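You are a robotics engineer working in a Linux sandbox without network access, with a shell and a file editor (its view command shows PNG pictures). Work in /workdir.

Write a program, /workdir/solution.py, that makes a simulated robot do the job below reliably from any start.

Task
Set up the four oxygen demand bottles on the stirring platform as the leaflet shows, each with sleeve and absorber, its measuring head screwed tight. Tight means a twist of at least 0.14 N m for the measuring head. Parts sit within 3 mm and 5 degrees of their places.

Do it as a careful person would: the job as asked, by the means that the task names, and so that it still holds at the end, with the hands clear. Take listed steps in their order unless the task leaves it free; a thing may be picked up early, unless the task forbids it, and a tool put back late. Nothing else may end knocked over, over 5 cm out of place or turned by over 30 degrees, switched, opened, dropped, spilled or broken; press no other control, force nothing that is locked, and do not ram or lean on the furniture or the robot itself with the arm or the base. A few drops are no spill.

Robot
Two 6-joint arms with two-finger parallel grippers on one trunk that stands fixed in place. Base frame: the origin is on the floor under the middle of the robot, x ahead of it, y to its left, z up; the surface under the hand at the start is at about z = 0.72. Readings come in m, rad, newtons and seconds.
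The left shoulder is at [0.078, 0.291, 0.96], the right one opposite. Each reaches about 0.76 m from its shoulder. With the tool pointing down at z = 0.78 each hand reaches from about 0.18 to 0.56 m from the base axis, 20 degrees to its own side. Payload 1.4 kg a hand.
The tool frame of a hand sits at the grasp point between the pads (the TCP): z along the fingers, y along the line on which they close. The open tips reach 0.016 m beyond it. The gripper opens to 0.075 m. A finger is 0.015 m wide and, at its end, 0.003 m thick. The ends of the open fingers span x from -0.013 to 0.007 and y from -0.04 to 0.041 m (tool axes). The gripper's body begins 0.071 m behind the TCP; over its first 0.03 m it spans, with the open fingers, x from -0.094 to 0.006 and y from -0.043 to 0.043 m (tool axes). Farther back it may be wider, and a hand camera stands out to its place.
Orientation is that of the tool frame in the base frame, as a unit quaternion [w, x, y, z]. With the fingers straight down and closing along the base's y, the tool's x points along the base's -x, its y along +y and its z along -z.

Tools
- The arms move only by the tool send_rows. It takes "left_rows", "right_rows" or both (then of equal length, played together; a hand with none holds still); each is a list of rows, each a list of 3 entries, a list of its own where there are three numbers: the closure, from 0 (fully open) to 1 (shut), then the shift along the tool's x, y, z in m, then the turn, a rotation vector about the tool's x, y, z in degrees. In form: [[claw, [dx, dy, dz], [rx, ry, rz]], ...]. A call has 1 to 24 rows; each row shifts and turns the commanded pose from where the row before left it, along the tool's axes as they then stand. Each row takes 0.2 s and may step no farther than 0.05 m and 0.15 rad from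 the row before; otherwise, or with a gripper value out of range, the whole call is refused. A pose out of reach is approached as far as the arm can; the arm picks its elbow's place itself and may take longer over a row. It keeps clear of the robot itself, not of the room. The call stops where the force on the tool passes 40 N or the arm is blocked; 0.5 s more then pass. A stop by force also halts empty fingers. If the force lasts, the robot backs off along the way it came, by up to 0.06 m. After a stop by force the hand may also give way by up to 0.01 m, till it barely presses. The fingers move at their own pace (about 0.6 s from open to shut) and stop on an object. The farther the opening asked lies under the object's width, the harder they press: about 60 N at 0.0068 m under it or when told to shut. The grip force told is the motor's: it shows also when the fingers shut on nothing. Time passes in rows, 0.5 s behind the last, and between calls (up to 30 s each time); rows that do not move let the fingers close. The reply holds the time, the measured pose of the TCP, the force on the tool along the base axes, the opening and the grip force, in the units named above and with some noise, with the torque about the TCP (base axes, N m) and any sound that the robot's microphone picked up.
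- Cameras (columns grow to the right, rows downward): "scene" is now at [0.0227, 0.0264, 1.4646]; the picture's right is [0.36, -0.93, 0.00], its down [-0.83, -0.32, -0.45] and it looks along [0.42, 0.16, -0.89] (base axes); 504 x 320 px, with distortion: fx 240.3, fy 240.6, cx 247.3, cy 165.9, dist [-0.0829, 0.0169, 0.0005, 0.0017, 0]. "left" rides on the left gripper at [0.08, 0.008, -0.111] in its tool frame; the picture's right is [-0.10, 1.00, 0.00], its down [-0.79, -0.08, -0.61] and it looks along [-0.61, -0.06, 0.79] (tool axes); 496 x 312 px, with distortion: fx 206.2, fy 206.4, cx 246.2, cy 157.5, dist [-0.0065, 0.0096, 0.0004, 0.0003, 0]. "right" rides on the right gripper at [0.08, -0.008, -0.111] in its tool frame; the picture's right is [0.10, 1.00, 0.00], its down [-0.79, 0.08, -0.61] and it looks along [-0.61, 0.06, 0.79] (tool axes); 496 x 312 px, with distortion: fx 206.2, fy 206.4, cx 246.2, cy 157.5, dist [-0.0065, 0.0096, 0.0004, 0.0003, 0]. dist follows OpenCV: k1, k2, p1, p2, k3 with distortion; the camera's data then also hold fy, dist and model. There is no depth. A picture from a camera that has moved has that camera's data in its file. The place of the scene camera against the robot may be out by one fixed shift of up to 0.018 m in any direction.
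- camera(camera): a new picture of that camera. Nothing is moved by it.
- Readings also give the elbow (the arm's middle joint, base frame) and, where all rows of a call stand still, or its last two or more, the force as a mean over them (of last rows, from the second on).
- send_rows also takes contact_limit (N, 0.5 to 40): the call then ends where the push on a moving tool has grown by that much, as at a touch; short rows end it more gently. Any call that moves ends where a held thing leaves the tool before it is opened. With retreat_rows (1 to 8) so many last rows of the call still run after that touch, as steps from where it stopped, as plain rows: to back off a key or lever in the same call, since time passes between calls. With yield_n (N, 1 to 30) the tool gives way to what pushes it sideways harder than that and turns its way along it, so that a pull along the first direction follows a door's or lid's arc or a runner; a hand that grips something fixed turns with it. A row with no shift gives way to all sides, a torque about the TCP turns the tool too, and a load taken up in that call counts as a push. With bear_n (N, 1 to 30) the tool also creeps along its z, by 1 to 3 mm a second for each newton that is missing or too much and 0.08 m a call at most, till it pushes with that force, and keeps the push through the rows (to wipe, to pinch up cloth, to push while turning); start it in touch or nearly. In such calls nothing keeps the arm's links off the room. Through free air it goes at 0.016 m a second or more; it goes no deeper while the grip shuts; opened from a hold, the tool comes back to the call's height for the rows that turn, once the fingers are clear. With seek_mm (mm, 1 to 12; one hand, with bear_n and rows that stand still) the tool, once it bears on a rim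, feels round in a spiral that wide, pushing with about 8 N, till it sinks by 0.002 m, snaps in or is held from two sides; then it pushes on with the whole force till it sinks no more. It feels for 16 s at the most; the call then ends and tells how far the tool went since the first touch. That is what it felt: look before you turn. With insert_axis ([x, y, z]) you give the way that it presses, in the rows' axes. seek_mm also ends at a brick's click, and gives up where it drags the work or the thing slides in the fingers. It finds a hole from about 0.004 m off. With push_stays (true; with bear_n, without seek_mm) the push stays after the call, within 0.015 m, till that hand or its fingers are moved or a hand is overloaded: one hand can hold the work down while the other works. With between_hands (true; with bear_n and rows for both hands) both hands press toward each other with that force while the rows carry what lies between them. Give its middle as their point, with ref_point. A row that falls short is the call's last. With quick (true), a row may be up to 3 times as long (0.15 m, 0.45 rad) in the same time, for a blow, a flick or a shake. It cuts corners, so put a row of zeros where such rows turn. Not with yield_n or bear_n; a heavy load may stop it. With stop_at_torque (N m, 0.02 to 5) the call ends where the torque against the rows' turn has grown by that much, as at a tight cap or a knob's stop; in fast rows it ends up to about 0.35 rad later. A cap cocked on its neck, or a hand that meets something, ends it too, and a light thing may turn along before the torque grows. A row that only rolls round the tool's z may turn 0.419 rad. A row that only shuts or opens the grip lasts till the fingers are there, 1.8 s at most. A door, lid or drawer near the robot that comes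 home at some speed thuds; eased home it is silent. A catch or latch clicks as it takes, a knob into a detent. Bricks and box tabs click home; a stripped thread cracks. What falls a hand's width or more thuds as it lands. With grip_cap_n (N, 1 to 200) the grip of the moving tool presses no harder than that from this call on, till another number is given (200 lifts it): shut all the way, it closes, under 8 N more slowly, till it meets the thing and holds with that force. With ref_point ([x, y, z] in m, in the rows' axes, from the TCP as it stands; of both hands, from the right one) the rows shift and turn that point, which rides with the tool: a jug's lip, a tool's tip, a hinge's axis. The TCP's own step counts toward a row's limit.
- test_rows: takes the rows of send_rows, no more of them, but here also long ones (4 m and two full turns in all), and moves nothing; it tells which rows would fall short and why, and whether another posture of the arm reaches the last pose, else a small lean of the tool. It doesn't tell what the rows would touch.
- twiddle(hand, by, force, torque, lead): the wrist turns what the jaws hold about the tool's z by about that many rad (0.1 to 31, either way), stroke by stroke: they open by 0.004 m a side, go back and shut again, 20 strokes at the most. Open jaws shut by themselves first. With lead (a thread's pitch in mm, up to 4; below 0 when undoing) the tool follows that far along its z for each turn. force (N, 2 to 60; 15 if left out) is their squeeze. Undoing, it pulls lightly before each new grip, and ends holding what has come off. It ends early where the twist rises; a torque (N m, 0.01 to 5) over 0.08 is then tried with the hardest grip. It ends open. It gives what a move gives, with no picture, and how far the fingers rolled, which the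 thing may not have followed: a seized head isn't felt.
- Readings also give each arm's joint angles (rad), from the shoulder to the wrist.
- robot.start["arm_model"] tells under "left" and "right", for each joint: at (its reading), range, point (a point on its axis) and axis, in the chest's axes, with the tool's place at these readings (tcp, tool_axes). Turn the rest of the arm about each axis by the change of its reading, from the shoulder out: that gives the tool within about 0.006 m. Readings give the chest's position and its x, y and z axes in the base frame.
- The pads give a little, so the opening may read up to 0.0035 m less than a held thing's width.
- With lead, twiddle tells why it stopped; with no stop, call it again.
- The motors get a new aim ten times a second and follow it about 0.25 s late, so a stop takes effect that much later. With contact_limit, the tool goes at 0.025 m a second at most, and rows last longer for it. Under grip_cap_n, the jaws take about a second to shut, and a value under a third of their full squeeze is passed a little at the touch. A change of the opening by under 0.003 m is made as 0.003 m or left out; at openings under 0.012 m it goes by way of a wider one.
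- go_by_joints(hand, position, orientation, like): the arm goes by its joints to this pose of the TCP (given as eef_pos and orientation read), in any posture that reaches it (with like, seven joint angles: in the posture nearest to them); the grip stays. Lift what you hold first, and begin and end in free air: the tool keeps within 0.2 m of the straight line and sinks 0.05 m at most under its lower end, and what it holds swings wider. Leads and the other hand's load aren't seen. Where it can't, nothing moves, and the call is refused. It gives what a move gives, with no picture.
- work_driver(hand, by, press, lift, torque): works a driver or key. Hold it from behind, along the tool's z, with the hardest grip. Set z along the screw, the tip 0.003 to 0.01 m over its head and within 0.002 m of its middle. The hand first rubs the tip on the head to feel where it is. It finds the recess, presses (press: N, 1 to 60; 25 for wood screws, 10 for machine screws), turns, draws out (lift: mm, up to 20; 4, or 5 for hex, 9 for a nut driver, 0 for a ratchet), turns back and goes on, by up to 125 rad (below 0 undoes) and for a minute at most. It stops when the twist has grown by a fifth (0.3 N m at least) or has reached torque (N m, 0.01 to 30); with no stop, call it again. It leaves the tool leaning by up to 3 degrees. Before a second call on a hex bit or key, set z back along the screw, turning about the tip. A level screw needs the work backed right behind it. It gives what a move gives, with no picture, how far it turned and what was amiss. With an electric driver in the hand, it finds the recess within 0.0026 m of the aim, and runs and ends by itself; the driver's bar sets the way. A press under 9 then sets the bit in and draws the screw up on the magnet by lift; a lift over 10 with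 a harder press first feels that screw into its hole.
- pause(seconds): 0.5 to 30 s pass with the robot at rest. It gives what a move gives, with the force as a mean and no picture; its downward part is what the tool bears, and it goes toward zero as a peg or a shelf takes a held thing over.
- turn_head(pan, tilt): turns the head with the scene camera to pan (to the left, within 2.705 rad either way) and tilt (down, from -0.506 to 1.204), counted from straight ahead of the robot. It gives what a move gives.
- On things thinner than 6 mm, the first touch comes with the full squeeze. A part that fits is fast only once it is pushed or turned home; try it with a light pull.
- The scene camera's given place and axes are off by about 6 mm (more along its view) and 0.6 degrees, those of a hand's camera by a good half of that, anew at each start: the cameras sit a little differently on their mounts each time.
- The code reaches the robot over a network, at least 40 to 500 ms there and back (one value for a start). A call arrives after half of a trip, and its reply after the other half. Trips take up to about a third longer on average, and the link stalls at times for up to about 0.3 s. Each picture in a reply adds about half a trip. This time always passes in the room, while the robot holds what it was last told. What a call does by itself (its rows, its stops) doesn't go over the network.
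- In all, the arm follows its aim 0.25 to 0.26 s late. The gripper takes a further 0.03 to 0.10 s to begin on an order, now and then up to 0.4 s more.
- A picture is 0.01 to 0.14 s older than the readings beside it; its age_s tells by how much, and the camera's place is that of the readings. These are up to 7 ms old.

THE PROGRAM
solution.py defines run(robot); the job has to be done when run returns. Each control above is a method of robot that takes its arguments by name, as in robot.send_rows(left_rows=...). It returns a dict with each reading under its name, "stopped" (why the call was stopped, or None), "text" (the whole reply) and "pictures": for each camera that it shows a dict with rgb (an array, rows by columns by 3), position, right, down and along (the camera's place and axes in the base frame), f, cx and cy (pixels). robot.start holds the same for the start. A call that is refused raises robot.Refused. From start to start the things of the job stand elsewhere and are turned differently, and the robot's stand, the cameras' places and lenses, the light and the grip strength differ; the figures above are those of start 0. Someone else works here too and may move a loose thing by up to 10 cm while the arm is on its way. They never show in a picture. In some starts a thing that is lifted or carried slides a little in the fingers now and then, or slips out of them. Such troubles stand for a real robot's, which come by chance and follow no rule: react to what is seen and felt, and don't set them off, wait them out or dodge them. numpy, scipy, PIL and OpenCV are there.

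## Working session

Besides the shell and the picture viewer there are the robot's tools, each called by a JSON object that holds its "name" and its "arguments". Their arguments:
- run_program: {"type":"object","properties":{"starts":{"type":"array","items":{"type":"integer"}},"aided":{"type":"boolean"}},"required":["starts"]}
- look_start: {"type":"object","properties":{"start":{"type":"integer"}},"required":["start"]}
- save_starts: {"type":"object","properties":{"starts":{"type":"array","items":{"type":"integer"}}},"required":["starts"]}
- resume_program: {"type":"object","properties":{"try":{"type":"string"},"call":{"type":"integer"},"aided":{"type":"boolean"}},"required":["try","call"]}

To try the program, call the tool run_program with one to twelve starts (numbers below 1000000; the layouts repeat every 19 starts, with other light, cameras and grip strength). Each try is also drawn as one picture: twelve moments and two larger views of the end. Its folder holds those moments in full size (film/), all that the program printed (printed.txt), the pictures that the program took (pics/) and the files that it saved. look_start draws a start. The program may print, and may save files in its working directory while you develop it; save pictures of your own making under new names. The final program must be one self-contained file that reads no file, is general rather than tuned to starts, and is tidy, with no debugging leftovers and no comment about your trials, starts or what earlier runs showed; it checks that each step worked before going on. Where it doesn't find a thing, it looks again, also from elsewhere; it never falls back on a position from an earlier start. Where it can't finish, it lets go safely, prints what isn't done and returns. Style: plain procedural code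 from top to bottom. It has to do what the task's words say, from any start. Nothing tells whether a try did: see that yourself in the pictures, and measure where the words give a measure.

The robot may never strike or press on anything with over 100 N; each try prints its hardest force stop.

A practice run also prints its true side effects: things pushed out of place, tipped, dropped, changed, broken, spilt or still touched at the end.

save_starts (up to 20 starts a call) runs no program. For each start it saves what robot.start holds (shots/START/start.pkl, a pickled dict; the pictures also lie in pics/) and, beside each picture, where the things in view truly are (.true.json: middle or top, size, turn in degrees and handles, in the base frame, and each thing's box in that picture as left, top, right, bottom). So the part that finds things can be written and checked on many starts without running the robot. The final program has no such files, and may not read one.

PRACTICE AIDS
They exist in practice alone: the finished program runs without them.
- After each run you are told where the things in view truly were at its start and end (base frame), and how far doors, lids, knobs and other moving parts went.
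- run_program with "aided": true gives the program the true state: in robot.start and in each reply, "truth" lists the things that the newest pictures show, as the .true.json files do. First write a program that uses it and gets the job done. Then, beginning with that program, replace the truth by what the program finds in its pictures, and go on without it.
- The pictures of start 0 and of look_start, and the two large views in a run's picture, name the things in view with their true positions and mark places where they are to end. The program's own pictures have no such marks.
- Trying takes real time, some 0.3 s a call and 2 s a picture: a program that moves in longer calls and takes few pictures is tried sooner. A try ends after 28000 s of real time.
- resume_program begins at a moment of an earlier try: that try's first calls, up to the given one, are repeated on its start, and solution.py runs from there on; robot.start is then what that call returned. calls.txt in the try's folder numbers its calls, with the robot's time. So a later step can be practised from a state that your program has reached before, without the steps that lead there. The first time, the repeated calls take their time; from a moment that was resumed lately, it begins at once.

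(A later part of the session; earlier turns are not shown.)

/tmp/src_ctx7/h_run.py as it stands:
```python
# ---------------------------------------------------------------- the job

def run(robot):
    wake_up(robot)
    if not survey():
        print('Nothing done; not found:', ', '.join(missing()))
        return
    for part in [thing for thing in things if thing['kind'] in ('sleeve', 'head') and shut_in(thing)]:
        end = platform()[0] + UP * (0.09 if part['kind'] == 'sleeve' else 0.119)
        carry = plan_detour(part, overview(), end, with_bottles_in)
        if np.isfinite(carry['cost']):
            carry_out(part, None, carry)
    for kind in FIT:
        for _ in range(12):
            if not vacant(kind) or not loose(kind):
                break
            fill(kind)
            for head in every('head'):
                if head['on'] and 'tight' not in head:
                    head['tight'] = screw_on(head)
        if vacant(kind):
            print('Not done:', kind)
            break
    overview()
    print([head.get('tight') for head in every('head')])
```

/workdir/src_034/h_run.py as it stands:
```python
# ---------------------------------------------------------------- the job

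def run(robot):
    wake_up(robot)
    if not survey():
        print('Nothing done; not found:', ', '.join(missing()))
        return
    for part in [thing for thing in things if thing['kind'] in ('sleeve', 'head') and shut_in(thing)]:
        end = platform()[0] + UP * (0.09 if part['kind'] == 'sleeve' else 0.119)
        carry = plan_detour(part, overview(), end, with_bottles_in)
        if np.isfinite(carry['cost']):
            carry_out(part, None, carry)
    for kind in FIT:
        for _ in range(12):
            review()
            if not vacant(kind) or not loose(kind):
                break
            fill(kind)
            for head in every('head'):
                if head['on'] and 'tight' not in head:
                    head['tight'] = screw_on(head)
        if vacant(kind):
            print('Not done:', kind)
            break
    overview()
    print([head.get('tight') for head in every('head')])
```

```bash
cd /workdir && cat src/e_plan.py
```

```text
# ---------------------------------------------------------------- planning

TILTS = np.radians(np.arange(-40, 91, 5))
SLANTS = np.radians(np.arange(-176, 181, 4))
TURNS = np.radians(np.arange(-104, 105, 8))
DETOUR = 4.0

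# Strokes for tightening: the grip's distance from the head's axis, steps of TURNS, and a cost.
STROKES = [(0.005, 3, 0), (0.011, 3, 1), (0.012, 2, 3)]


def by_the_tips(slant):
    """Whether a slant is among those that reach farthest along the bench."""
    return np.abs(slant - np.radians(66)) < 0.05


def grip_pose(kind, place, axis, azimuth, slant):
    """The hand's pose for gripping a part, with the fingers at a slant to its axis.

    Small parts go between the tips, and so does a head at the slants that reach farthest.
    """
    azimuth, slant = np.broadcast_arrays(aligned(axis, azimuth), slant)
    axes = tool(azimuth, slant - pitch(axis, azimuth))
    cos, sin, degrees = np.cos(slant), np.sin(slant), np.degrees(slant)
    x, z, height = 0 * cos, 0 * cos, 0 * cos + 0.077
    if kind == 'head':
        z = 0.019 * by_the_tips(slant)
        height = np.interp(np.abs(degrees), [100, 120], [0.038, 0.026]) + z / 2
    elif kind != 'bottle':
        x = 0.0067 * sin - 0.002 * cos
        z = 0.012 - 0.006 * ramp(np.abs(degrees), 60, 72) * (kind == 'sleeve')
        tips = 0.016 * cos + np.maximum(0.0067 * sin, -0.004 * sin)
        height = (0.028 if kind == 'sleeve' else 0.038) + tips - x * sin - z * cos
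    return place + height[..., None] * axis - x[..., None] * axes[..., 0] - z[..., None] * axes[..., 2], axes


def strain(hand, points, axes, opening, boxes, rise):
    """A cost for working at each pose; infinite where the hand doesn't fit in or doesn't reach."""
    margin = np.minimum(*[joint_margin(hand, points + UP * z, axes) for z in (0, rise)])
    cost, within = np.full(margin.shape, np.inf), (margin > 0.005) & (axes[..., 2, 2] < 0.02)
    centres, radii = arm_balls(hand, points[within], axes[within], opening)
    above = centres[..., 2] - radii - TABLE
    above[:, :2 * len(FINGER_BALLS)] += 0.003
    gap = np.minimum(box_gap(centres, radii, boxes), above.min(-1))
    over_racks = above[:, 2 * len(FINGER_BALLS):].min(-1)
    cost[within] = np.where(gap > 0.003, 4 * np.exp(-gap / 0.008) + ramp(over_racks, 0.035, 0.01)
                            + 2 * np.exp(-margin[within] / 0.08), np.inf)
    return cost


def grip_costs(kind, place, axis, boxes):
    """The cost of gripping a part by hand, slant and turn; what has failed there costs more."""
    costs = []
    for hand in SIDE:
        azimuths = aligned(axis, bearing(shoulder(hand), place) + TURNS)
        tilts = (SLANTS[:, None] - pitch(axis, azimuths) + np.pi) % (2 * np.pi) - np.pi
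        easy = np.abs(tilts - 0.4) < 1.2
        points, axes = grip_pose(kind, place, axis, azimuths, SLANTS[:, None])
        cost = np.where(easy, 0.4 * TURNS ** 2 + 0.4 * (tilts - 0.45) ** 2, np.inf)
        cost[easy] += strain(hand, points[easy], axes[easy], gap_of(GRIP[kind]['claw']), boxes,
                             max(GRIP[kind]['hover'], 0.05))
        cost += by_the_tips(SLANTS[:, None]) * (kind == 'head')
        for spot, same_hand, slant, azimuth in job['failed'][kind]:
            unlike = ((SLANTS[:, None] - slant) / 0.2) ** 2 + ((azimuths - aligned(axis, azimuth)) / 0.3) ** 2
            cost += (distance(spot, place) < 0.02) * (0.5 + (hand == same_hand) * np.exp(-unlike))
        costs.append(cost)
    return np.array(costs)


def best_carry(start, start_costs, end, end_costs):
    """The cheapest hand, slant and azimuths for carrying a part between two places."""
    total = start_costs.min(-1) + end_costs.min(-1)
    best = np.unravel_index(total.argmin(), total.shape)
    hand = list(SIDE)[best[0]]
    return {'cost': total.min(), 'hand': hand, 'slant': SLANTS[best[1]], 'end': end,
            'take': bearing(shoulder(hand), start) + TURNS[start_costs[best].argmin()],
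            'give': bearing(shoulder(hand), end) + TURNS[end_costs[best].argmin()]}


def part_on(support, kind):
    return next((thing for thing in every(kind) if thing['on'] is support), None)


def vacant(kind):
    """What still waits for a part of this kind, from the side farthest from where those stand."""
    supports = [thing for thing in every(FIT[kind]['on'])
                if (thing['on'] or kind == 'bottle') and not part_on(thing, kind)]
    return sorted(supports, key=lambda thing: foot(thing)[1], reverse=kind in ('absorber', 'head'))


def next_carry(kind):
    """The part to take next, so that the others can follow, its support and how to carry it."""
    parts, supports, filled, carries = loose(kind), vacant(kind), [], []
    for part, support in itertools.product(parts, supports):
        if distance(foot(part), foot(support)) < 0.03:
            parts, supports = [part], [support]
    for support in supports[:len(parts)]:
        end = foot(support) + UP * FIT[kind]['let go']
        gone = [foot(part) for part in parts if filled]
        there = grip_costs(kind, end, UP, obstacles(gone + [end]) + filled)
        carries.append([])
        for part in parts:
            here = grip_costs(kind, *foot_and_axis(part), obstacles(gone + [foot(part)]) + filled)
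            carry = best_carry(foot(part), here, end, there)
            carry['least'] = min(carry['cost'], here.min() + there.min() + DETOUR,
                                 100 if filled else 1000)
            carry['direct'] = carry['cost'] < here.min() + there.min() + DETOUR
            carries[-1].append(carry)
        filled = filled + posts(kind, end)
    order = min(itertools.permutations(range(len(parts)), len(carries)),
                key=lambda order: sum(row[i]['least'] for row, i in zip(carries, order)))
    return parts[order[0]], supports[0], carries[0][order[0]]


def bare_spots(view, part, axis):
    """Spots among the parts' first places that are seen to have room for a part with this axis."""
    x, y = np.meshgrid(np.arange(0.22, 0.75, 0.035), np.arange(-0.3, 0.6, 0.035))
    spots = np.stack([x.ravel(), y.ravel(), np.full(x.size, TABLE)], 1)
    bench = cv2.convexHull(np.float32(job['homes'][:, :2]))
    spots = spots[[cv2.pointPolygonTest(bench, tuple(spot[:2]), True) > -0.03 for spot in spots]]
    along = np.outer([-1, 1], axis * [1, 1, 0]) * max(HEIGHT[part['kind']] / 2 - 0.025, 0)
    spots = spots[box_gap(spots[:, None] + along, 0.05, obstacles([foot(part)])) > 0]
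    patch = np.vstack([end + heading(np.arange(16) * np.pi / 8) * radius
                       for end in along for radius in (0.01, 0.02, 0.03, 0.04)])
    light = np.log(cv2.GaussianBlur(view['rgb'].mean(2), (0, 0), 1) + 4)
    rough = np.abs(light - cv2.GaussianBlur(light, (0, 0), 2.5))
    rough *= cv2.erode(unexplained(view, [part]), np.ones((11, 11)))
    roughness = sample(rough, pixels(view, spots[:, None] + patch)).max(1)
    plain = roughness < max(np.percentile(roughness, 25) * 1.5, 0.02)
    return spots[plain & ~hidden_by_robot(view, spots[:, None] + patch).any(1)]


def plan_detour(part, view, end, later):
    """How to carry a part to a bare spot, from which it can go on to its end among later boxes.

    A fallen part is laid down there at the heading that suits; this may take more than one detour.
    """
    kind, (start, axis) = part['kind'], foot_and_axis(part)
    boxes, later_boxes = obstacles([start]), later([start])
    here = grip_costs(kind, start, axis, boxes)
    there = grip_costs(kind, end, UP, later([start, end]))
    best = {'cost': np.inf}
    if np.isinf(here.min()):
        return best
    for frame in [np.eye(3)] if upright(axis) else fallen_frames(kind, 30):
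        stops = resting_feet(kind, bare_spots(view, part, frame[:, 2]), frame[:, 2])
        stops = stops[np.argsort(distance(stops, start) + 1.5 * distance(stops, end))]
        for stop in stops[distance(stops, start) > 0.03][:70 if upright(axis) else 25]:
            carry = best_carry(start, here, stop, grip_costs(kind, stop, frame[:, 2], boxes))
            if carry['cost'] < best['cost']:
                onward = grip_costs(kind, stop, frame[:, 2], later_boxes)
                carry['cost'] += min(best_carry(stop, onward, end, there)['cost'],
                                     onward.min() + there.min() + 3 * DETOUR)
                best = min(best, dict(carry, frame=frame), key=lambda option: option['cost'])
    return best


def pinch_pose(middle, azimuth, tilt):
    """The hand's pose for pinching a fallen part from any side, with the tips low over the bench."""
    axes = tool(azimuth, tilt)
    point = middle - axes[..., 2] * 0.01
    tips = (axes[..., 2, :] @ FINGER[4:7].T).min(-1)
    point[..., 2] = max(middle[2] - 0.013, TABLE + 0.003) - tips
    return point, axes


def plan_shift(part, view):
    """How to pinch a fallen part, best by its ends, and the pose that lays it out in the open."""
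    kind, start, middle = part['kind'], foot(part), middle_of(part)
    boxes, best = obstacles([start]), (np.inf, None)
    spots = bare_spots(view, part, UP) + UP * (middle[2] - TABLE)
    for hand, tilt in itertools.product(SIDE, job['random'].uniform(-0.3, 1.1, 40)):
        takes = bearing(shoulder(hand), middle) + TURNS + job['random'].uniform(-0.07, 0.07)
        askew = takes - bearing(start, middle)
        width = HEIGHT[kind] * np.abs(np.sin(askew)) + 2 * RADIUS[kind] * np.abs(np.cos(askew))
        costs = strain(hand, *pinch_pose(middle, takes, tilt), FULL_OPENING, boxes, 0.05)
        costs += np.where(width < 0.066, 2 * np.sin(2 * askew) ** 2, np.inf)
        for spot in spots if costs.min() < best[0] else []:
            gives = bearing(shoulder(hand), spot) + TURNS
            points, axes = pinch_pose(spot, gives, tilt)
            room = strain(hand, points, axes, FULL_OPENING, boxes, 0.05)
            room += np.minimum(room, 4).mean() + np.sin(TURNS - askew[costs.argmin()]) ** 2
            end = points[room.argmin()], axes[room.argmin()]
            option = (costs.min() + room.min(), (hand, takes[costs.argmin()], tilt, end))
            best = min(best, option, key=lambda option: option[0])
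    return best[1]


def with_bottles_in(clear_at):
    """The obstacles as they will be once the bottles stand in the rings."""
    boxes = obstacles(list(clear_at) + [foot(bottle) for bottle in loose('bottle')])
    for ring in every('ring'):
        if all(distance(foot(ring), place) > 0.02 for place in clear_at):
            boxes = boxes + posts('bottle', foot(ring))
    return boxes


def shut_in(part):
    """Whether it will be much harder to take this part once the bottles are in the rings."""
    now, later = [grip_costs(part['kind'], *foot_and_axis(part), boxes([foot(part)])).min()
                  for boxes in (obstacles, with_bottles_in)]
    return later >= now + 1.2


def viewpoint(hand, spot, beside=None, steepness=0.15):
    """A free pose from which the hand's camera sees a spot, well aside of another eye if given."""
    grid = np.meshgrid(np.arange(0.2, 0.62, 0.04), bearing(shoulder(hand), spot) + TURNS * 0.7,
                       np.arange(0.88, 1.05, 0.04), 0, np.arange(0.0, 1.1, 0.2))
    polar = np.stack([values.ravel() for values in grid], 1)
    polar[:, 3] = (bearing(from_polar(hand, polar)[0], spot) - polar[:, 1] + np.pi) % (2 * np.pi) - np.pi
    points, axes = from_polar(hand, polar)
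    place, turn = arms[hand]['mount']
    rays = points + axes @ place - spot
    right, down, along = -np.einsum('ni,nij->jn', rays, axes @ turn)
    merit = 1 / (np.linalg.norm(rays, axis=1) + 0.1) * (1 - 0.1 * polar[:, 3] ** 2)
    if beside is not None:
        merit *= np.linalg.norm(np.cross(unit(rays), unit(beside - spot)), axis=1) ** 2
    merit *= ((np.abs(right) < 0.2 * along) & (np.abs(down) < 0.45 * along) & (along > 0.19)
              & (unit(rays)[:, 2] > steepness) & (joint_margin(hand, points, axes) > 0.05))
    best = np.argsort(-merit)[:min(np.count_nonzero(merit), 600)]
    centres, radii = arm_balls(hand, points[best], axes[best], FULL_OPENING)
    other = arm_balls(OTHER[hand], *hand_frame(OTHER[hand])[:2], arms[OTHER[hand]]['opening'])
    free = ((box_gap(centres, radii, obstacles()) > 0.035) & (ball_gap(centres, radii, *other) > 0.05)
            & ((centres[..., 2] - radii).min(-1) > TABLE + 0.13))
    sight = spot + unit(rays[best])[:, None] * np.arange(0.035, 0.3, 0.015)[:, None]
    width = np.zeros(sight.shape[1])
    room = np.minimum(box_gap(sight, width, obstacles([spot])), ball_gap(sight, width, *other))
    merit = merit[best] * free * (0.1 + ramp(room, -0.005, 0.015))
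    return (points[best[merit.argmax()]], axes[best[merit.argmax()]]) if merit.any() else None


def turning_pose(head, azimuth, tilt, height, short):
    """The hand's pose for gripping a head on its bottle at some height, short of the head's axis."""
    axes = tool(azimuth, tilt)
    return foot(head) + UP * height - axes[..., 2] * short, axes


def turning_costs(hand, head, height, short):
    """The cost of gripping a head on its bottle, by tilt and turn, and the poses for it."""
    poses = turning_pose(head, bearing(shoulder(hand), foot(head)) + TURNS, TILTS[:, None], height, short)
    return strain(hand, *poses, gap_of(0.15), obstacles([foot(head)]), 0.035), poses


def plan_strokes(head):
    """The hand, grip and azimuths that give the longest easy stroke for running a head down."""
    best = (-np.inf, None)
    for hand in SIDE:
        costs = turning_costs(hand, head, 0.038, 0.0)[0] + 0.2 * TURNS ** 2 + 0.3 * np.abs(TILTS[:, None])
        for steps in range(2, 16):
            worst = sliding_window_view(costs, steps + 1, 1).max(-1)
            tilt, last = np.unravel_index(worst.argmin(), worst.shape)
            azimuths = bearing(shoulder(hand), foot(head)) + TURNS[[last + steps, last]]
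            option = (1.2 * np.log(steps) - worst.min(), (hand, (TILTS[tilt], 0.038, 0.0), *azimuths))
            best = max(best, option, key=lambda option: option[0])
    return best[1]


def holding_pose(bottle, azimuth, tilt):
    axes = tool(azimuth, tilt)
    return foot(bottle) + UP * 0.077 - axes[..., 2] * 0.008, axes


def balls_as_read(hand, points, axes, opening):
    """An arm's balls where its readings have them at these poses, with more room for the camera.

    It is by these that the robot keeps its arms apart.
    """
    poses = [forward(hand, q)[:2] for q in joints_for(hand, points, axes)]
    points, axes = [np.array(part) for part in zip(*poses)]
    centres, radii = arm_balls(hand, points, axes, opening)
    eyes = points + axes @ arms[hand]['mount'][0]
    return np.concatenate([centres, eyes[:, None]], 1), np.r_[radii, 0.032]


def holding_costs(hand, bottle, failed):
    """The cost of holding a bottle in its ring, and the azimuths and tilts that go with it."""
    tilts = np.radians([66, 70, 74, 78, 82])
    holds = np.array(list(itertools.product(bearing(shoulder(hand), foot(bottle)) + TURNS, tilts)))
    costs = strain(hand, *holding_pose(bottle, *holds.T), gap_of(0.1), obstacles([foot(bottle)]), 0.1)
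    for turner, *_, (azimuth, _) in failed:
        costs += (turner != hand) * (0.5 + 2 * np.exp(-((holds[:, 0] - azimuth) / 0.25) ** 2))
    return costs, holds


def plan_tightening(head, failed):
    """Poses for one hand to hold the bottle while the other turns the head in short strokes."""
    best = (np.inf, None)
    for hand, (short, steps, drawback) in itertools.product(SIDE, STROKES):
        holder = OTHER[hand]
        hold_costs, holds = holding_costs(holder, head['on'], failed)
        costs, poses = turning_costs(hand, head, 0.048, short)
        within = np.isfinite(costs)
        if not within.any():
            continue
        balls = [(way(hand, *[part[within] for part in poses], gap_of(0.2)),
                  way(holder, *holding_pose(head['on'], *holds.T), 2 * RADIUS['bottle']))
                 for way in (arm_balls, balls_as_read)]
        for i in np.argsort(hold_costs):
            if hold_costs[i] + drawback >= best[0]:
                break
            gap, read_gap = [ball_gap(*own, centres[i], radii) for own, (centres, radii) in balls]
            total = costs + hold_costs[i] + drawback
            total[within] += (np.where(gap > 0.004, 4 * np.exp(-gap / 0.012), np.inf)
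                              + 3 * ramp(read_gap, 0.004, -0.008))
            worst = sliding_window_view(total, steps + 1, 1).max(-1)
            tilt, last = np.unravel_index(worst.argmin(), worst.shape)
            turns = bearing(shoulder(hand), foot(head)) + TURNS[[last + steps, last]]
            option = (worst.min(), (hand, (TILTS[tilt], 0.048, short), *turns, holds[i]))
            best = min(best, option, key=lambda option: option[0])
    return best[1]
```

```bash
cd /workdir && cat src/g_handle.py src/h_run.py
```

```text
# ---------------------------------------------------------------- taking and placing

def attach(thing, hand):
    """From now on count a gripped thing from the hand; the pads have centred it between them."""
    (point, axes, hand_slopes), (place, own_axes, slopes) = hand_frame(hand), thing_frame(thing)
    out = unit(np.cross(axes[:, 1], own_axes[:, 2]))
    frame = np.column_stack([out, axes[:, 1], np.cross(out, axes[:, 1])])
    slopes = frame.T @ (slopes - carried(hand_slopes, place - point))[:3] * [[1], [0], [1]]
    restate(thing['at'], np.r_[(place - point) @ frame * [1, 0, 1], 0, 0],
            [0.0007, 0.0003, 0.0005, 0.008, 0.015], np.eye(5, 3) @ slopes)
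    arms[hand]['load'] = GRIP[thing['kind']]['weight']
    thing.update(frame=axes.T @ frame, hand=hand, on=None)


def detach(thing, support, frame=np.eye(3)):
    """A thing that is let go should rest on its support or, without one, on the bench below it."""
    kind, (place, _, slopes) = thing['kind'], thing_frame(support or thing)
    place[2] = place[2] + FIT[kind]['rest'] if support else resting_feet(kind, place, frame[:, 2])[2]
    rest_at(thing, place, frame, [FIT[kind]['aside']] * 2 + [0.004 if support else 0.0005, 0.02],
            slopes[:3] * [[1], [1], [0]])


def stand(thing, support):
    """Note that a thing is known to rest upright on this support."""
    place, _, slopes = thing_frame(support)
    restate(thing['at'][2:], [place[2] + FIT[thing['kind']]['rest'], 0, 0], [0.0004, 0.006, 0.006],
            slopes[2:5] * [[1], [0], [0]])
    thing['on'] = support


def holding(hand, kind):
    return GRIP[kind]['least'] < arms[hand]['opening'] < 2 * RADIUS[kind] + 0.006


def close_in(hand, kind, marks, pose, hover):
    """Bring the open fingers down to a pose, looking as they go; False if the marks given don't show."""
    if not travel(hand, pose()[0] + UP * hover, pose()[1]):
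        return False
    if not shown(marks, [hand]) and marks and not shown(marks, [hand]):
        marks[0]['missed'] += 3
        return False
    settle(hand, pose()[0] + UP * hover, pose()[1], aside=0.002, above=0.004)
    line(hand, *pose())
    leeway = GRIP[kind]['leeway']
    if settle(hand, *pose(), aside=0.0012, above=leeway + 0.001):
        look(hand)
        if settle(hand, *pose(), (0, 0, 0.008), 0.0008, leeway):
            return True
    lift(hand, hover)
    return False


def take(part, hand, azimuth, slant):
    """Grip a part and lift it clear; False, with the hand empty and clear, if that didn't work."""
    kind, grip = part['kind'], GRIP[part['kind']]
    park(OTHER[hand])
    set_claw(hand, grip['claw'], grip_cap_n=grip['squeeze'])
    if not close_in(hand, kind, [part], lambda: grip_pose(kind, *foot_and_axis(part), azimuth, slant),
                    grip['hover']):
        return False
    set_claw(hand, 1.0)
    attach(part, hand)
    if holding(hand, kind):
        lift(hand, 0.045, 0.008)
    return holding(hand, kind)


def held_at(hand, place, azimuth, axis=UP):
    """The hand's pose that gives the held part this place and axis, and the lever to its foot."""
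    (point, axes, _), (spot, own_axis) = hand_frame(hand), foot_and_axis(held(hand))
    lever, own_axis, azimuth = (spot - point) @ axes, own_axis @ axes, aligned(axis, azimuth)
    axes = tool(azimuth, np.arctan2(-own_axis[0], -own_axis[2]) - pitch(axis, azimuth))
    return place - axes @ lever, axes, lever


def watch(hand, spot):
    """Bring the other hand's camera to see a spot from the side; return the cameras that see it."""
    other = OTHER[hand]
    pose = viewpoint(other, spot, camera_frame({'camera': hand})[0])
    if not pose:
        return [hand, 'scene']
    set_claw(other, 0.0)
    travel(other, *pose)
    return [hand, other]


def line_up(hand, place, way, cameras, support, aside):
    """Trim till the cameras show the held part at its place; False if they don't show the two."""
    part = held(hand)
    if np.linalg.norm(place() - foot(part)) > 0.015:
        line(hand, *held_at(hand, place(), *way)[:2], 0.006)
    for _ in range(5):
        settle(hand, *held_at(hand, place(), *way), aside=0.7 * aside, above=0.0015)
        unsettle(part, 0.15)
        views = [look(camera) for camera in cameras]
        if not all(any(shows(view, thing) for view in views) for thing in (part, support) if thing):
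            return False
        error = place() - foot(part)
        if np.hypot(*error[:2]) < aside and abs(error[2]) < 0.0025:
            break
    return np.hypot(*error[:2]) < 2.5 * aside and abs(error[2]) < 0.004


def lower(hand, place, way, slack):
    """Lower the held part's foot to a place; False if it is held up by more than the slack."""
    part = held(hand)
    line(hand, *held_at(hand, place, *way)[:2], 0.004)
    for _ in range(2):
        if foot(part)[2] - place[2] > slack:
            work_down(hand, 0.006)
    return foot(part)[2] - place[2] < slack


def insert(hand, support, way, cameras):
    """Lower the held part into or onto its support, trying again where it lands on the rim."""
    part = held(hand)
    fit = FIT[part['kind']]

    def at(height):
        return lambda: foot(support) + UP * height

    def deepest():
        point, axes, _ = hand_frame(hand)
        tips = point[2] + (FINGER[4:7] @ axes[2]).min()
        return max(fit['let go'], fit['rim'] + 0.0025 + foot(part)[2] - tips)

    for _ in range(4):
        if not holding(hand, part['kind']):
            return False
        unsettle(part, 0.7)
        if (line_up(hand, at(fit['clear'] + 0.012), way, cameras, support, 0.002)
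                and line_up(hand, at(fit['rim'] + 0.004), way, cameras, support, fit['aside'])
                and lower(hand, at(fit['rim'] - 0.009)(), way, 0.005)):
            lower(hand, at(deepest())(), way, 0.004)
            if foot(part)[2] < at(max(deepest(), fit['rest']) + 0.005)()[2]:
                return True
        lift(hand, at(fit['clear'] + 0.012)()[2] - foot(part)[2], 0.006)
        unsettle(part, 1.5)
        unsettle(support, 0.7)
    return False


def let_go(hand, support, frame=np.eye(3)):
    """Take the weight off the hand, open it and lift it clear of the part."""
    part = held(hand)
    arms[hand]['load'] = 0.0
    lift(hand, 0.0)
    detach(part, support, frame)
    set_claw(hand, GRIP[part['kind']]['claw'])
    lift(hand, GRIP[part['kind']]['hover'], 0.008)


def inspect(thing):
    """Look at a thing with one hand's camera after the other; whether one of them shows it."""
    hands = sorted(SIDE, key=lambda hand: distance(shoulder(hand), foot(thing)))
    return any(shows(view, thing) for hand in hands for view in close_up(hand, middle_of(thing), thing['kind'] == 'absorber'))


def plugged(view, sleeve):
    """Whether a view shows a sleeve in whose mouth something covers the red of the bore."""
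    mouth = pixels(view, foot(sleeve)[None] + UP * HEIGHT['sleeve'])
    return (shows(view, sleeve) and view['fits'][id(sleeve)]['share'] > 0.4
            and sample(view['free'], mouth)[0] > 0.99 and sample(view['maps']['sleeve'], mouth)[0] < 0.1)


def seated(part, support, cameras):
    """Whether some camera shows a part upright in the middle of its support, at the right height."""
    for hand in (None, *SIDE):
        detach(part, support)
        views = close_up(hand, middle_of(part)) if hand else [look(camera) for camera in cameras]
        place, axis = foot_and_axis(part)
        right = (distance(place, foot(support)) < 0.0045 and axis[2] > np.cos(0.08)
                 and abs(place[2] - foot(support)[2] - FIT[part['kind']]['rest']) < 0.0035)
        if any(right and shows(view, part) or part['kind'] == 'absorber' and plugged(view, support)
               for view in views):
            if not right:
                detach(part, support)
            stand(part, support)
            return True
    part['missed'] += 3
    return False


def put_on(hand, support, azimuth):
    """Carry the held part to its support, put it in or on, and see that it sits right."""
    part = held(hand)
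    fit = FIT[part['kind']]
    travel(hand, *held_at(hand, foot(support) + UP * (fit['clear'] + 0.02), azimuth)[:2])
    if not holding(hand, part['kind']):
        return False
    cameras = watch(hand, foot(support) + UP * (fit['rim'] + 0.005))
    if not insert(hand, support, (azimuth, UP), cameras) and holding(hand, part['kind']):
        return False
    let_go(hand, support)
    return seated(part, support, cameras)


def put_down(hand, place, azimuth, frame):
    """Stand or lay the held part at a free place, with the axes of this frame."""
    part, way = held(hand), (azimuth, frame[:, 2])
    park(OTHER[hand])
    travel(hand, *held_at(hand, place + UP * 0.05, *way)[:2])
    cameras = watch(hand, place + frame[:, 2] * HEIGHT[part['kind']] / 2 + UP * 0.015)
    if not holding(hand, part['kind']):
        return False
    unsettle(part, 0.7)
    above = 0.027 if part['kind'] == 'absorber' else 0.012
    line_up(hand, lambda: place + UP * above, way, cameras, None, 0.001)
    lower(hand, place - UP * 0.002, way, 0.004)
    let_go(hand, None, frame)
    return shown([part], cameras)


def carry_out(part, support, carry):
    """Take a part and put it on a support or, without one, on the bench."""
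    hand, kind, home, frame = carry['hand'], part['kind'], foot(part), part['frame']
    if not take(part, hand, carry['take'], carry['slant']):
        job['failed'][kind].append((home, hand, carry['slant'], carry['take']))
    elif (put_on(hand, support, carry['give']) if support
          else put_down(hand, carry['end'], carry['give'], carry['frame'])):
        return True
    else:
        job['failed'][kind].append((carry['end'], hand, carry['slant'], carry['give']))
    if part['hand'] and holding(hand, kind):
        put_down(hand, home, carry['take'], frame)
    recover(part, hand)
    return False


def recover(part, hand):
    """After a failed step, get the hand empty and clear."""
    if part['hand']:
        arms[hand]['load'] = 0.0
        forget(part)
        set_claw(hand, GRIP[part['kind']]['claw'])
        lift(hand, GRIP[part['kind']]['hover'])


def review():
    """Strike off what is no longer at its place and look for it; False if something stays lost."""
    for thing in doubtful():
        if not inspect(thing):
            forget(thing)
    return not missing() or search([overview()])


def shift(part):
    """Try to lay a part that can't be gripped squarely out in the open; False if there is no way."""
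    kind, plan = part['kind'], plan_shift(part, overview())
    if not plan:
        return False
    hand, azimuth, tilt, (point, axes) = plan
    set_claw(hand, 0.0, grip_cap_n=GRIP[kind]['squeeze'])
    if close_in(hand, kind, [part], lambda: pinch_pose(middle_of(part), azimuth, tilt), 0.05):
        set_claw(hand, 1.0)
        forget(part)
        lift(hand, 0.06, 0.008)
        if arms[hand]['opening'] > GRIP[kind]['least'] and travel(hand, point + UP * 0.05, axes):
            look(hand)
            line(hand, point + UP * 0.003, axes, 0.008)
        set_claw(hand, 0.0)
        lift(hand, 0.05, 0.008)
    return True


def move_aside(part, end, later):
    """Bring a part to where it is easier to take; False if there is no way to."""
    carry = plan_detour(part, overview(), end, later)
    if np.isfinite(carry['cost']):
        carry_out(part, None, carry)
        return True
    return part['kind'] != 'bottle' and not upright(foot_and_axis(part)[1]) and shift(part)


def fill(kind):
    """Bring a part of this kind to the next support that waits for one, or else a step nearer."""
    part, support, carry = next_carry(kind)
    if carry['direct']:
        carry_out(part, support, carry)
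    else:
        move_aside(part, carry['end'], obstacles)


# ---------------------------------------------------------------- screwing

def turn(hand, head, grip, start, end, press=0.0, lead=0.0):
    """Swing the hand about the head's axis from one azimuth to another."""
    azimuths = np.linspace(start, end, int(abs(end - start) / 0.07) + 3)[1:]
    points, axes = turning_pose(head, azimuths, *grip)
    return follow(hand, joints_for(hand, points + np.outer(azimuths - start, UP * lead), axes), press)


def shaken(head):
    """Note that a head and its bottle may have shifted together, and that the head may have sunk."""
    bottle = head['on']
    loosen(bottle['at'], [0.001, 0.001, 0, 0.005, 0.005])
    place, axes, slopes = thing_frame(bottle)
    lever = axes[:, 2] * (foot(head)[2] - place[2])
    restate(head['at'], np.r_[place + lever, belief['mean'][bottle['at'][3:]]],
            [0.0004, 0.0004, 0.0008, 0.005, 0.005], carried(slopes, lever)[:5])


def regrip(hand, head, grip, start, end):
    """Open, swing back, look at the head and grip it anew."""
    set_claw(hand, 0.15)
    turn(hand, head, grip, end, start)
    settle(hand, *turning_pose(head, start, *grip), aside=0.0012)
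    shaken(head)
    look(hand)
    settle(hand, *turning_pose(head, start, *grip), aside=0.001)


def slack_of(head):
    """How far a head stands above the end of its thread."""
    return foot(head)[2] - foot(head['on'])[2] - SCREWED_HEIGHT


def run_down(head, total, press):
    """Turn a head with one hand, pressing on it so that its bottle stands fast in the ring."""
    plan = plan_strokes(head)
    if not plan:
        return False
    hand, grip, start, end = plan
    park(OTHER[hand])
    set_claw(hand, 0.1, grip_cap_n=60)
    if not close_in(hand, 'head', [head], lambda: turning_pose(head, start, *grip), 0.05):
        return False
    for strokes_left in reversed(range(int(np.ceil(total / (start - end))))):
        set_claw(hand, 1.0)
        give = forward(hand, arms[hand]['q'])[2][2] ** 2 @ (1 / STIFFNESS)
        force = min(press, 0.065 / give)
        lift(hand, 0.0, press=force)
        lead = THREAD_LEAD * (slack_of(head) > 0)
        turn(hand, head, grip, start, end, force, lead)
        belief['mean'][head['at'][2]] -= lead * (start - end)
        line(hand, *turning_pose(head, end, *grip))
        if strokes_left:
            regrip(hand, head, grip, start, end)
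    set_claw(hand, 0.1)
    lift(hand, 0.05, 0.008)
    shaken(head)
    look(hand)
    return force


def tighten(head, plan):
    """Hold the bottle with one hand and turn the head with the other till both feel it stop."""
    hand, grip, start, end, hold = plan
    holder, bottle, tight = OTHER[hand], head['on'], False
    park(*SIDE)
    set_claw(holder, 0.08, grip_cap_n=60)
    if not close_in(holder, 'bottle', [bottle, head], lambda: holding_pose(bottle, *hold), 0.11):
        return False
    set_claw(holder, 1.0)
    set_claw(hand, 0.15, grip_cap_n=60)
    if holding(holder, 'bottle') and close_in(hand, 'head', [], lambda: turning_pose(head, start, *grip), 0.035):
        for _ in range(36):
            set_claw(hand, 1.0)
            azimuth = start
            while azimuth > end + 0.01 and not tight and holding(hand, 'head'):
                turn(hand, head, grip, azimuth, azimuth - 0.06)
                azimuth -= 0.06
                tight = arms[hand]['twist'] - arms[holder]['twist'] > 1.3
            turn(hand, head, grip, azimuth, azimuth + 0.05)
            if tight or not holding(hand, 'head'):
                break
            regrip(hand, head, grip, start, azimuth + 0.05)
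        set_claw(hand, 0.15)
        lift(hand, 0.035, 0.008)
    park(hand)
    set_claw(holder, 0.08)
    lift(holder, 0.11, 0.01)
    return tight


def screw_on(head):
    """Run a head down its thread and make it tight; True once that has been felt and seen."""
    total, failed = THREAD_TURN + 0.8, []
    for _ in range(4):
        if run_down(head, total, 7.0):
            plan = len(failed) < 3 and plan_tightening(head, failed)
            tight = tighten(head, plan) if plan else run_down(head, 2.5, 26.0) > 18
            shaken(head)
            loosen(head['at'][2], 0.003)
            if inspect(head) and tight and slack_of(head) < 0.0025:
                return True
            failed += [plan] if plan else []
        total = max(slack_of(head), 0) / THREAD_LEAD + 0.8
    return False


# ---------------------------------------------------------------- the job

def clear_the_way():
    """Move aside the parts that the bottles would shut in."""
    for _ in range(6):
        review()
        if not any(move_aside(part, row_of('ring')[0] + UP * FIT[kind]['rest'], with_bottles_in)
                   for kind in ('sleeve', 'head') for part in loose(kind) if shut_in(part)):
            return


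def follow_leaflet():
    """Do the leaflet's steps in their order, and stop at one that can't be finished."""
    for kind in FIT:
        for _ in range(16):
            review()
            if not vacant(kind) or not loose(kind):
                break
            fill(kind)
            for head in every('head'):
                if head['on'] and 'tight' not in head:
                    head['tight'] = screw_on(head)
        if vacant(kind):
            return


def shortfalls():
    """What isn't done, by what was felt at each step and by a last look at the platform."""
    view = overview()
    notes = [f'{4 - len(every(kind))} of the {kind}s not found' for kind in missing()]
    for kind in FIT:
        count = sum(not thing['on'] for thing in every(kind)) + 4 - len(every(kind))
        notes += [f'{count} of the {kind}s not in place'] * (count > 0)
    for head in [head for head in every('head') if head['on']]:
        if not head.get('tight'):
            notes.append(f'the head at {foot(head)[:2].round(2)} is not known to be tight')
        if not shows(view, head) and not inspect(head):
            notes.append(f'the head at {foot(head)[:2].round(2)} is no longer seen on its bottle')
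    return notes


def run(robot):
    wake_up(robot)
    if survey():
        clear_the_way()
        follow_leaflet()
    notes = shortfalls()
    park(*SIDE)
    print('Not done: ' + '; '.join(notes) if notes else 'Done: four bottles set up, with their heads tight.')
```

```bash
cd /workdir && cat src/f_survey.py && cat dev.py e18.py mk.sh mkres.sh
```

```text
# ---------------------------------------------------------------- looking around

# Reach, swing, height, turn and tilt, as for the left hand.
SEARCH_POSES = [
    ('left', [(0.26, 0.6, 1.02, 0, 0.25), (0.26, -0.3, 1.0, 0, 0.25), (0.4, -0.7, 0.97, 0.7, 0.3),
              (0.36, 0.1, 0.97, -0.6, 0.6)]),
    ('right', [(0.26, 0, 1.02, 0, 0.25), (0.3, -0.7, 1.0, 0, 0.25), (0.42, -0.9, 0.97, 0.7, 0.3),
               (0.36, -0.2, 0.97, -0.6, 0.6)]),
    ('left', [(0.22, 1.1, 0.98, 0, 0.0), (0.34, 0.6, 0.98, 0.3, 0.2), (0.22, 0.2, 0.98, 0, 0.0),
              (0.22, -0.5, 0.98, -0.5, 0.0)]),
    ('right', [(0.22, 0.3, 0.98, 0, 0.0), (0.34, -0.3, 0.98, 0.5, 0.2), (0.24, -0.7, 0.98, -0.3, 0.0)])]


def wake_up(robot):
    """Clear the scene camera's view and find where the hands' cameras sit."""
    job.clear()
    job.update(robot=robot, random=np.random.default_rng(0), leaflet=[], rack=[],
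               failed={kind: [] for kind in KINDS})
    things.clear()
    begin_belief()
    take_readings(robot.start)
    first = {}
    for hand, arm in arms.items():
        picture = robot.start['pictures'][hand]
        point, axes, _ = forward(hand, arm['q'])
        arm['mount'] = (picture['position'] - point) @ axes, axes.T @ picture_axes(picture)
        first[hand] = new_view(hand, picture)
        arm['aim'] = arm['q'].copy()
    for hand in SIDE:
        go_home(hand)
        park(hand)
        locate_mount(hand, [first[hand], photograph(hand)])
    take_readings(robot.turn_head(pan=0.2, tilt=1.03))


def sweep_bench(hand, poses):
    """Take pictures with a hand's camera from these polar poses, given as for the left hand."""
    park(OTHER[hand])
    views = []
    for pose in poses:
        travel(hand, *from_polar(hand, np.multiply(pose, [1, SIDE[hand], 1, SIDE[hand], 1])))
        views.append(keep(look(hand)))
    park(hand)
    return [view for view in views if view['trusted']]


def missing():
    return [kind for kind in KINDS if len(every(kind)) < 4]


def overview():
    """A scene picture with both hands out of it."""
    park(*SIDE)
    job['overview'] = look('scene')
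    return job['overview']


def close_up(hand, spot, steep=False):
    """A list of the picture, if any, that a hand can take of a spot from near by."""
    park(OTHER[hand])
    pose = steep and viewpoint(hand, spot, steepness=0.7) or viewpoint(hand, spot)
    return [look(hand)] if pose and travel(hand, *pose) else []


def doubtful():
    """What has been missed in several pictures; once mapped, the rings are taken to stay."""
    return [thing for thing in things if thing['missed'] >= 3 and not thing['on']
            and (thing['kind'] != 'ring' or 'homes' not in job)]


def find_again(views, kind):
    """Seek the lost parts of a kind, which may have fallen; close-ups settle how they lie."""
    cues = [(kind, 0.8 * HEIGHT[kind]), ('collar' if kind == 'head' else kind, RADIUS[kind])]
    spots = likely_spots(views, kind, cues)
    spots, merit = spots[~unchanged(spots) & (box_gap(spots[:, None], 0.0, BODY) > 0)], None
    for _ in range(8):
        if merit is None:
            spots = spots[untaken(kind, spots)]
            if len(every(kind)) == 4 or not len(spots):
                return
            merit = likeness(views, kind, spots, [np.eye(3)] + fallen_frames(kind, 20)).max(0)
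            spots, merit = spots[merit > 0.1], merit[merit > 0.1]
        if merit.max(initial=0) < 0.2:
            return
        spot = spots[merit.argmax()]
        near = distance(spots, spot) < 2.2 * RADIUS[kind]
        score, place, frame = best_fit(views, kind, spots[near])
        if score > 0.5:
            middle = place + frame[:, 2] * HEIGHT[kind] / 2
            for hand in SIDE:
                views += [keep(view) for view in close_up(hand, middle, True) if view['trusted']]
            score, place, frame = best_fit(views, kind, spots[near])
        if score > (0.8 if kind == 'absorber' else 0.68):
            add_thing(kind, place, frame)
            merit = None
        else:
            merit[near] = 0


def search(views):
    """Find what is missing from the map, from more and more sides; False if something stays so."""
    for count, (hand, poses) in enumerate(SEARCH_POSES):
        views += sweep_bench(hand, poses)
        if not count:
            continue
        for thing in doubtful():
            forget(thing)
        for kind in missing():
            if 'homes' not in job:
                detect(views, kind, 0.25)
            if 'homes' in job or count == len(SEARCH_POSES) - 1:
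                find_again(views, kind)
        if not missing():
            return True
    return False


def survey():
    """Map the bench: first from the head, then with each hand, which also gauges the arms."""
    view = overview()
    detect([view], 'ring', 0.3)
    if len(every('ring')) == 4:
        job['leaflet'] = find_leaflet(view)
    for kind in ('head', 'sleeve', 'bottle'):
        detect([view], kind, 0.35)
    found = search([digest(view)])
    if found:
        job['leaflet'] = job['leaflet'] or find_leaflet(view)
        job['rack'] = stand_of('absorber', 0.087, 0.023)
        job['first picture'] = view['rgb']
        job['homes'] = np.array([foot(thing) for thing in things])
    return found




# ================================================================ practice wrapper
import pickle, time, traceback, os
np.set_printoptions(precision=4, suppress=True, linewidth=200)
DEV = {'log': [], 'truth': None}


class Tap:
    def __init__(self, robot):
        self.robot, self.start, self.Refused = robot, robot.start, robot.Refused

    def __getattr__(self, name):
        def call(**kw):
            r = getattr(self.robot, name)(**kw)
            if r.get('truth') is not None:
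                DEV['truth'] = r['truth']
            slim = dict(r, pictures={c: {k: v for k, v in p.items() if k != 'rgb'} for c, p in (r.get('pictures') or {}).items()})
            DEV['log'].append((name, {k: v for k, v in kw.items() if 'rows' not in k}, slim))
            if r.get('stopped') or 'short by' in r['text'] or 'sound' in r['text'] or 'heard' in r['text']:
                say('>>', [l[:200] for l in r['text'].split('\n') if not any(l.startswith(k) for k in ['time_s', 'left_', 'right_', 'chest', 'head pan', 'taken', 'stops so']) and 'allow a turn' not in l])
            return r
        return call


def say(*a):
    if 'out' not in DEV:
        DEV['out'] = open('dev.txt', 'w')
    print('#%d' % len(DEV['log']), *a, file=DEV['out'], flush=True)


def state():
    return {'belief': belief, 'arms': arms, 'things': things, 'job': {k: v for k, v in job.items() if k not in ('robot', 'overview')},
            'overview': {k: v for k, v in job.get('overview', {}).items() if k not in ('maps', 'rgb', 'free', 'fits', 'bodies')}}


def spy(name, after):
    inner = globals()[name]

    def outer(*a, **k):
        r = inner(*a, **k)
        after(r, *a, **k)
        return r
    globals()[name] = outer


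def tag(t):
    if 'tag' not in t:
        DEV['n'] = DEV.get('n', -1) + 1
        t['tag'] = t['kind'][0] + str(DEV['n'])
    return t['tag']


def told(v, _):
    say('look', v['camera'], 'ok' if v['trusted'] else 'UNTRUSTED', ' '.join((tag(t) if f['seen'] else tag(t).upper()) + '!' * int(f['surprise'] > 16) + '*' * bool(t['hand']) for t in things if (f := v['fits'].get(id(t)))))
    DEV.setdefault('fits', {})[len(DEV['log'])] = {tag(t): {k: (np.float32(x) if k == 'uv' else x) for k, x in f.items() if k not in ('points', 'normals', 'stripe')} for t in things if (f := v['fits'].get(id(t)))}


spy('digest', told)
spy('confirmed', lambda r, views, t, *a: r and say('new', tag(t), foot(t)))
spy('best_fit', lambda r, views, kind, spots: say('fit', kind, round(r[0], 2), (r[1] + r[2][:, 2] * HEIGHT[kind] / 2).round(3), r[2][:, 2].round(2)))
real_run = globals().get('run')


def run(robot):
    t0 = time.process_time()
    try:
        dev_main(Tap(robot))
    except Exception:
        print(traceback.format_exc()[-350:])
    finally:
        pickle.dump({'log': DEV['log'], 'fits': DEV.get('fits'), 'marks': DEV.get('marks'), 'leads': DEV.get('leads'), 'start': robot.start, 'state': state()}, open('data.pkl', 'wb'))
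        print('calls', len(DEV['log']), 'cpu', round(time.process_time() - t0))


def dev_main(robot):
    real_run(robot)


def true_of(t):
    c = [x for x in DEV['truth'] or [] if t['kind'] in x['name'].replace('oxygen demand ', '')]
    if not c:
        return None
    p = foot(t) + foot_and_axis(t)[1] * HEIGHT[t['kind']] / 2
    x = min(c, key=lambda x: np.linalg.norm(x['centre'] - p))
    return x if np.linalg.norm(x['centre'] - p) < 0.05 else None


def mm(v):
    return (np.array(v) * 1e3).round(1).tolist()


def lined(r, hand, place, azimuth, cameras, support, aside):
    t = held(hand)
    a, b = true_of(t), support and (true_of(support) if support['kind'] != 'ring' else None)
    x = belief['mean'][t['at']]
    say('line_up', r, tag(t), 'err', mm(foot(t) - place()), 'in hand', mm(x[:3]), np.degrees(x[3:]).round(1), 'open', arms[hand]['opening'],
        *(['TRUE', mm(np.array(a['centre'][:2]) - b['centre'][:2]) if b else '', 'dz', mm(a['foot_top_z'][0] - foot(t)[2]), 'tilt', a['tilt']] if a else []))


def sat(r, t, s, cameras):
    height = FIT[t['kind']]['rest']
    a = true_of(t)
    say('seated', r, tag(t), mm(foot(t) - foot(s) - UP * height), np.degrees(belief['mean'][t['at'][3:]]).round(1), *(['TRUE', a['foot_top_z'][0], a['tilt']] if a else []))


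def swung(r, hand, head, *a):
    h, b = true_of(head), true_of(head['on'])
    say('regrip', r, 'slack', mm(slack_of(head)), *(['TRUE', h['foot_top_z'][0], 'yaw', (h['yaw'] - b['yaw']) % 360, b['yaw'], 'tilt', h['tilt'], b['tilt']] if h and b else []))


def before(name, note):
    inner = globals()[name]

    def outer(*a, **k):
        note(*a, **k)
        return inner(*a, **k)
    globals()[name] = outer


def mark():
    DEV.setdefault('marks', {})[len(DEV['log'])] = pickle.dumps(state())


spy('line_up', lined)
spy('seated', sat)
spy('regrip', swung)
spy('lower', lambda r, hand, place, az, slack: say('lower', r, mm(foot(held(hand)) - place)))
spy('take', lambda r, part, hand, *a: say('take', r, tag(part), 'open', arms[hand]['opening'], arms[hand]['squeeze']))
spy('close_in', lambda r, hand, kind, t, pose, hover: say('close_in', r, hand, t and tag(t[0]), mm(hand_frame(hand)[0] - pose()[0])))
spy('travel', lambda r, hand, p, a: r or say('TRAVEL FAILED', hand, p, hand_frame(hand)[0]))
spy('plan_strokes', lambda r, head: say('strokes', r and (r[0], np.degrees([r[1][0], *r[2:4]]).round())))
spy('plan_tightening', lambda r, head, failed: say('tightening', r and (r[0], r[1][2], np.degrees([r[1][0], *r[2:4], *r[4]]).round())))
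spy('turn', lambda r, hand, head, grip, start, end, *a: end < start and say('turn', hand[0], round(np.degrees(end)), round(np.degrees(azimuth_and_tilt(hand_frame(hand)[1])[0]), 1), 'T', arms[hand]['twist'], arms[OTHER[hand]]['twist'], 'Fz', DEV['log'][-1][2][hand + '_ft_force'][2]))
spy('screw_on', lambda r, head: say('SCREWED', r, tag(head), mm(slack_of(head))))
before('carry_out', lambda part, support, c: say('CARRY', tag(part), foot(part), support and tag(support), c['hand'], np.degrees([c['slant'], c['take'], c['give']]).round(), round(c['cost'], 1)))
before('recover', lambda part, hand: (say('RECOVER', tag(part)), print('recover', tag(part), len(DEV['log']), end='; ')))
before('fill', lambda kind: mark())
before('screw_on', lambda head: mark())
before('let_go', lambda hand, support, *a: say('let_go', arms[hand]['opening'], arms[hand]['squeeze']))


def too_many(part, hand):
    DEV['recoveries'] = DEV.get('recoveries', 0) + 1
    if DEV['recoveries'] > DEV.get('most', 5):
        raise SystemError('gave up')


before('recover', too_many)

spy('inspect', lambda r, t: say('inspect', r, tag(t)))
before('search', lambda views: len(DEV['log']) > 10 and print('search', missing(), len(DEV['log']), end='; '))

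spy('plan_shift', lambda r, part, view: say('SHIFT', tag(part), r and (r[0], np.degrees(r[1:3]).round(), r[3][0], np.degrees(azimuth_and_tilt(r[3][1])).round())))
cd /workdir; cat src/*.py dev.py e18.py $1 > solution.py
# mkres.sh RUN CALL: resume build
cd /workdir; cat res.py > e23.py; cat >> e23.py <<EOT


def dev_main(robot):
    restore(robot, '$1', $2)
    DEV['most'] = ${3:-6}
    follow_leaflet()
    print(shortfalls())
EOT
sh mk.sh e23.py
```

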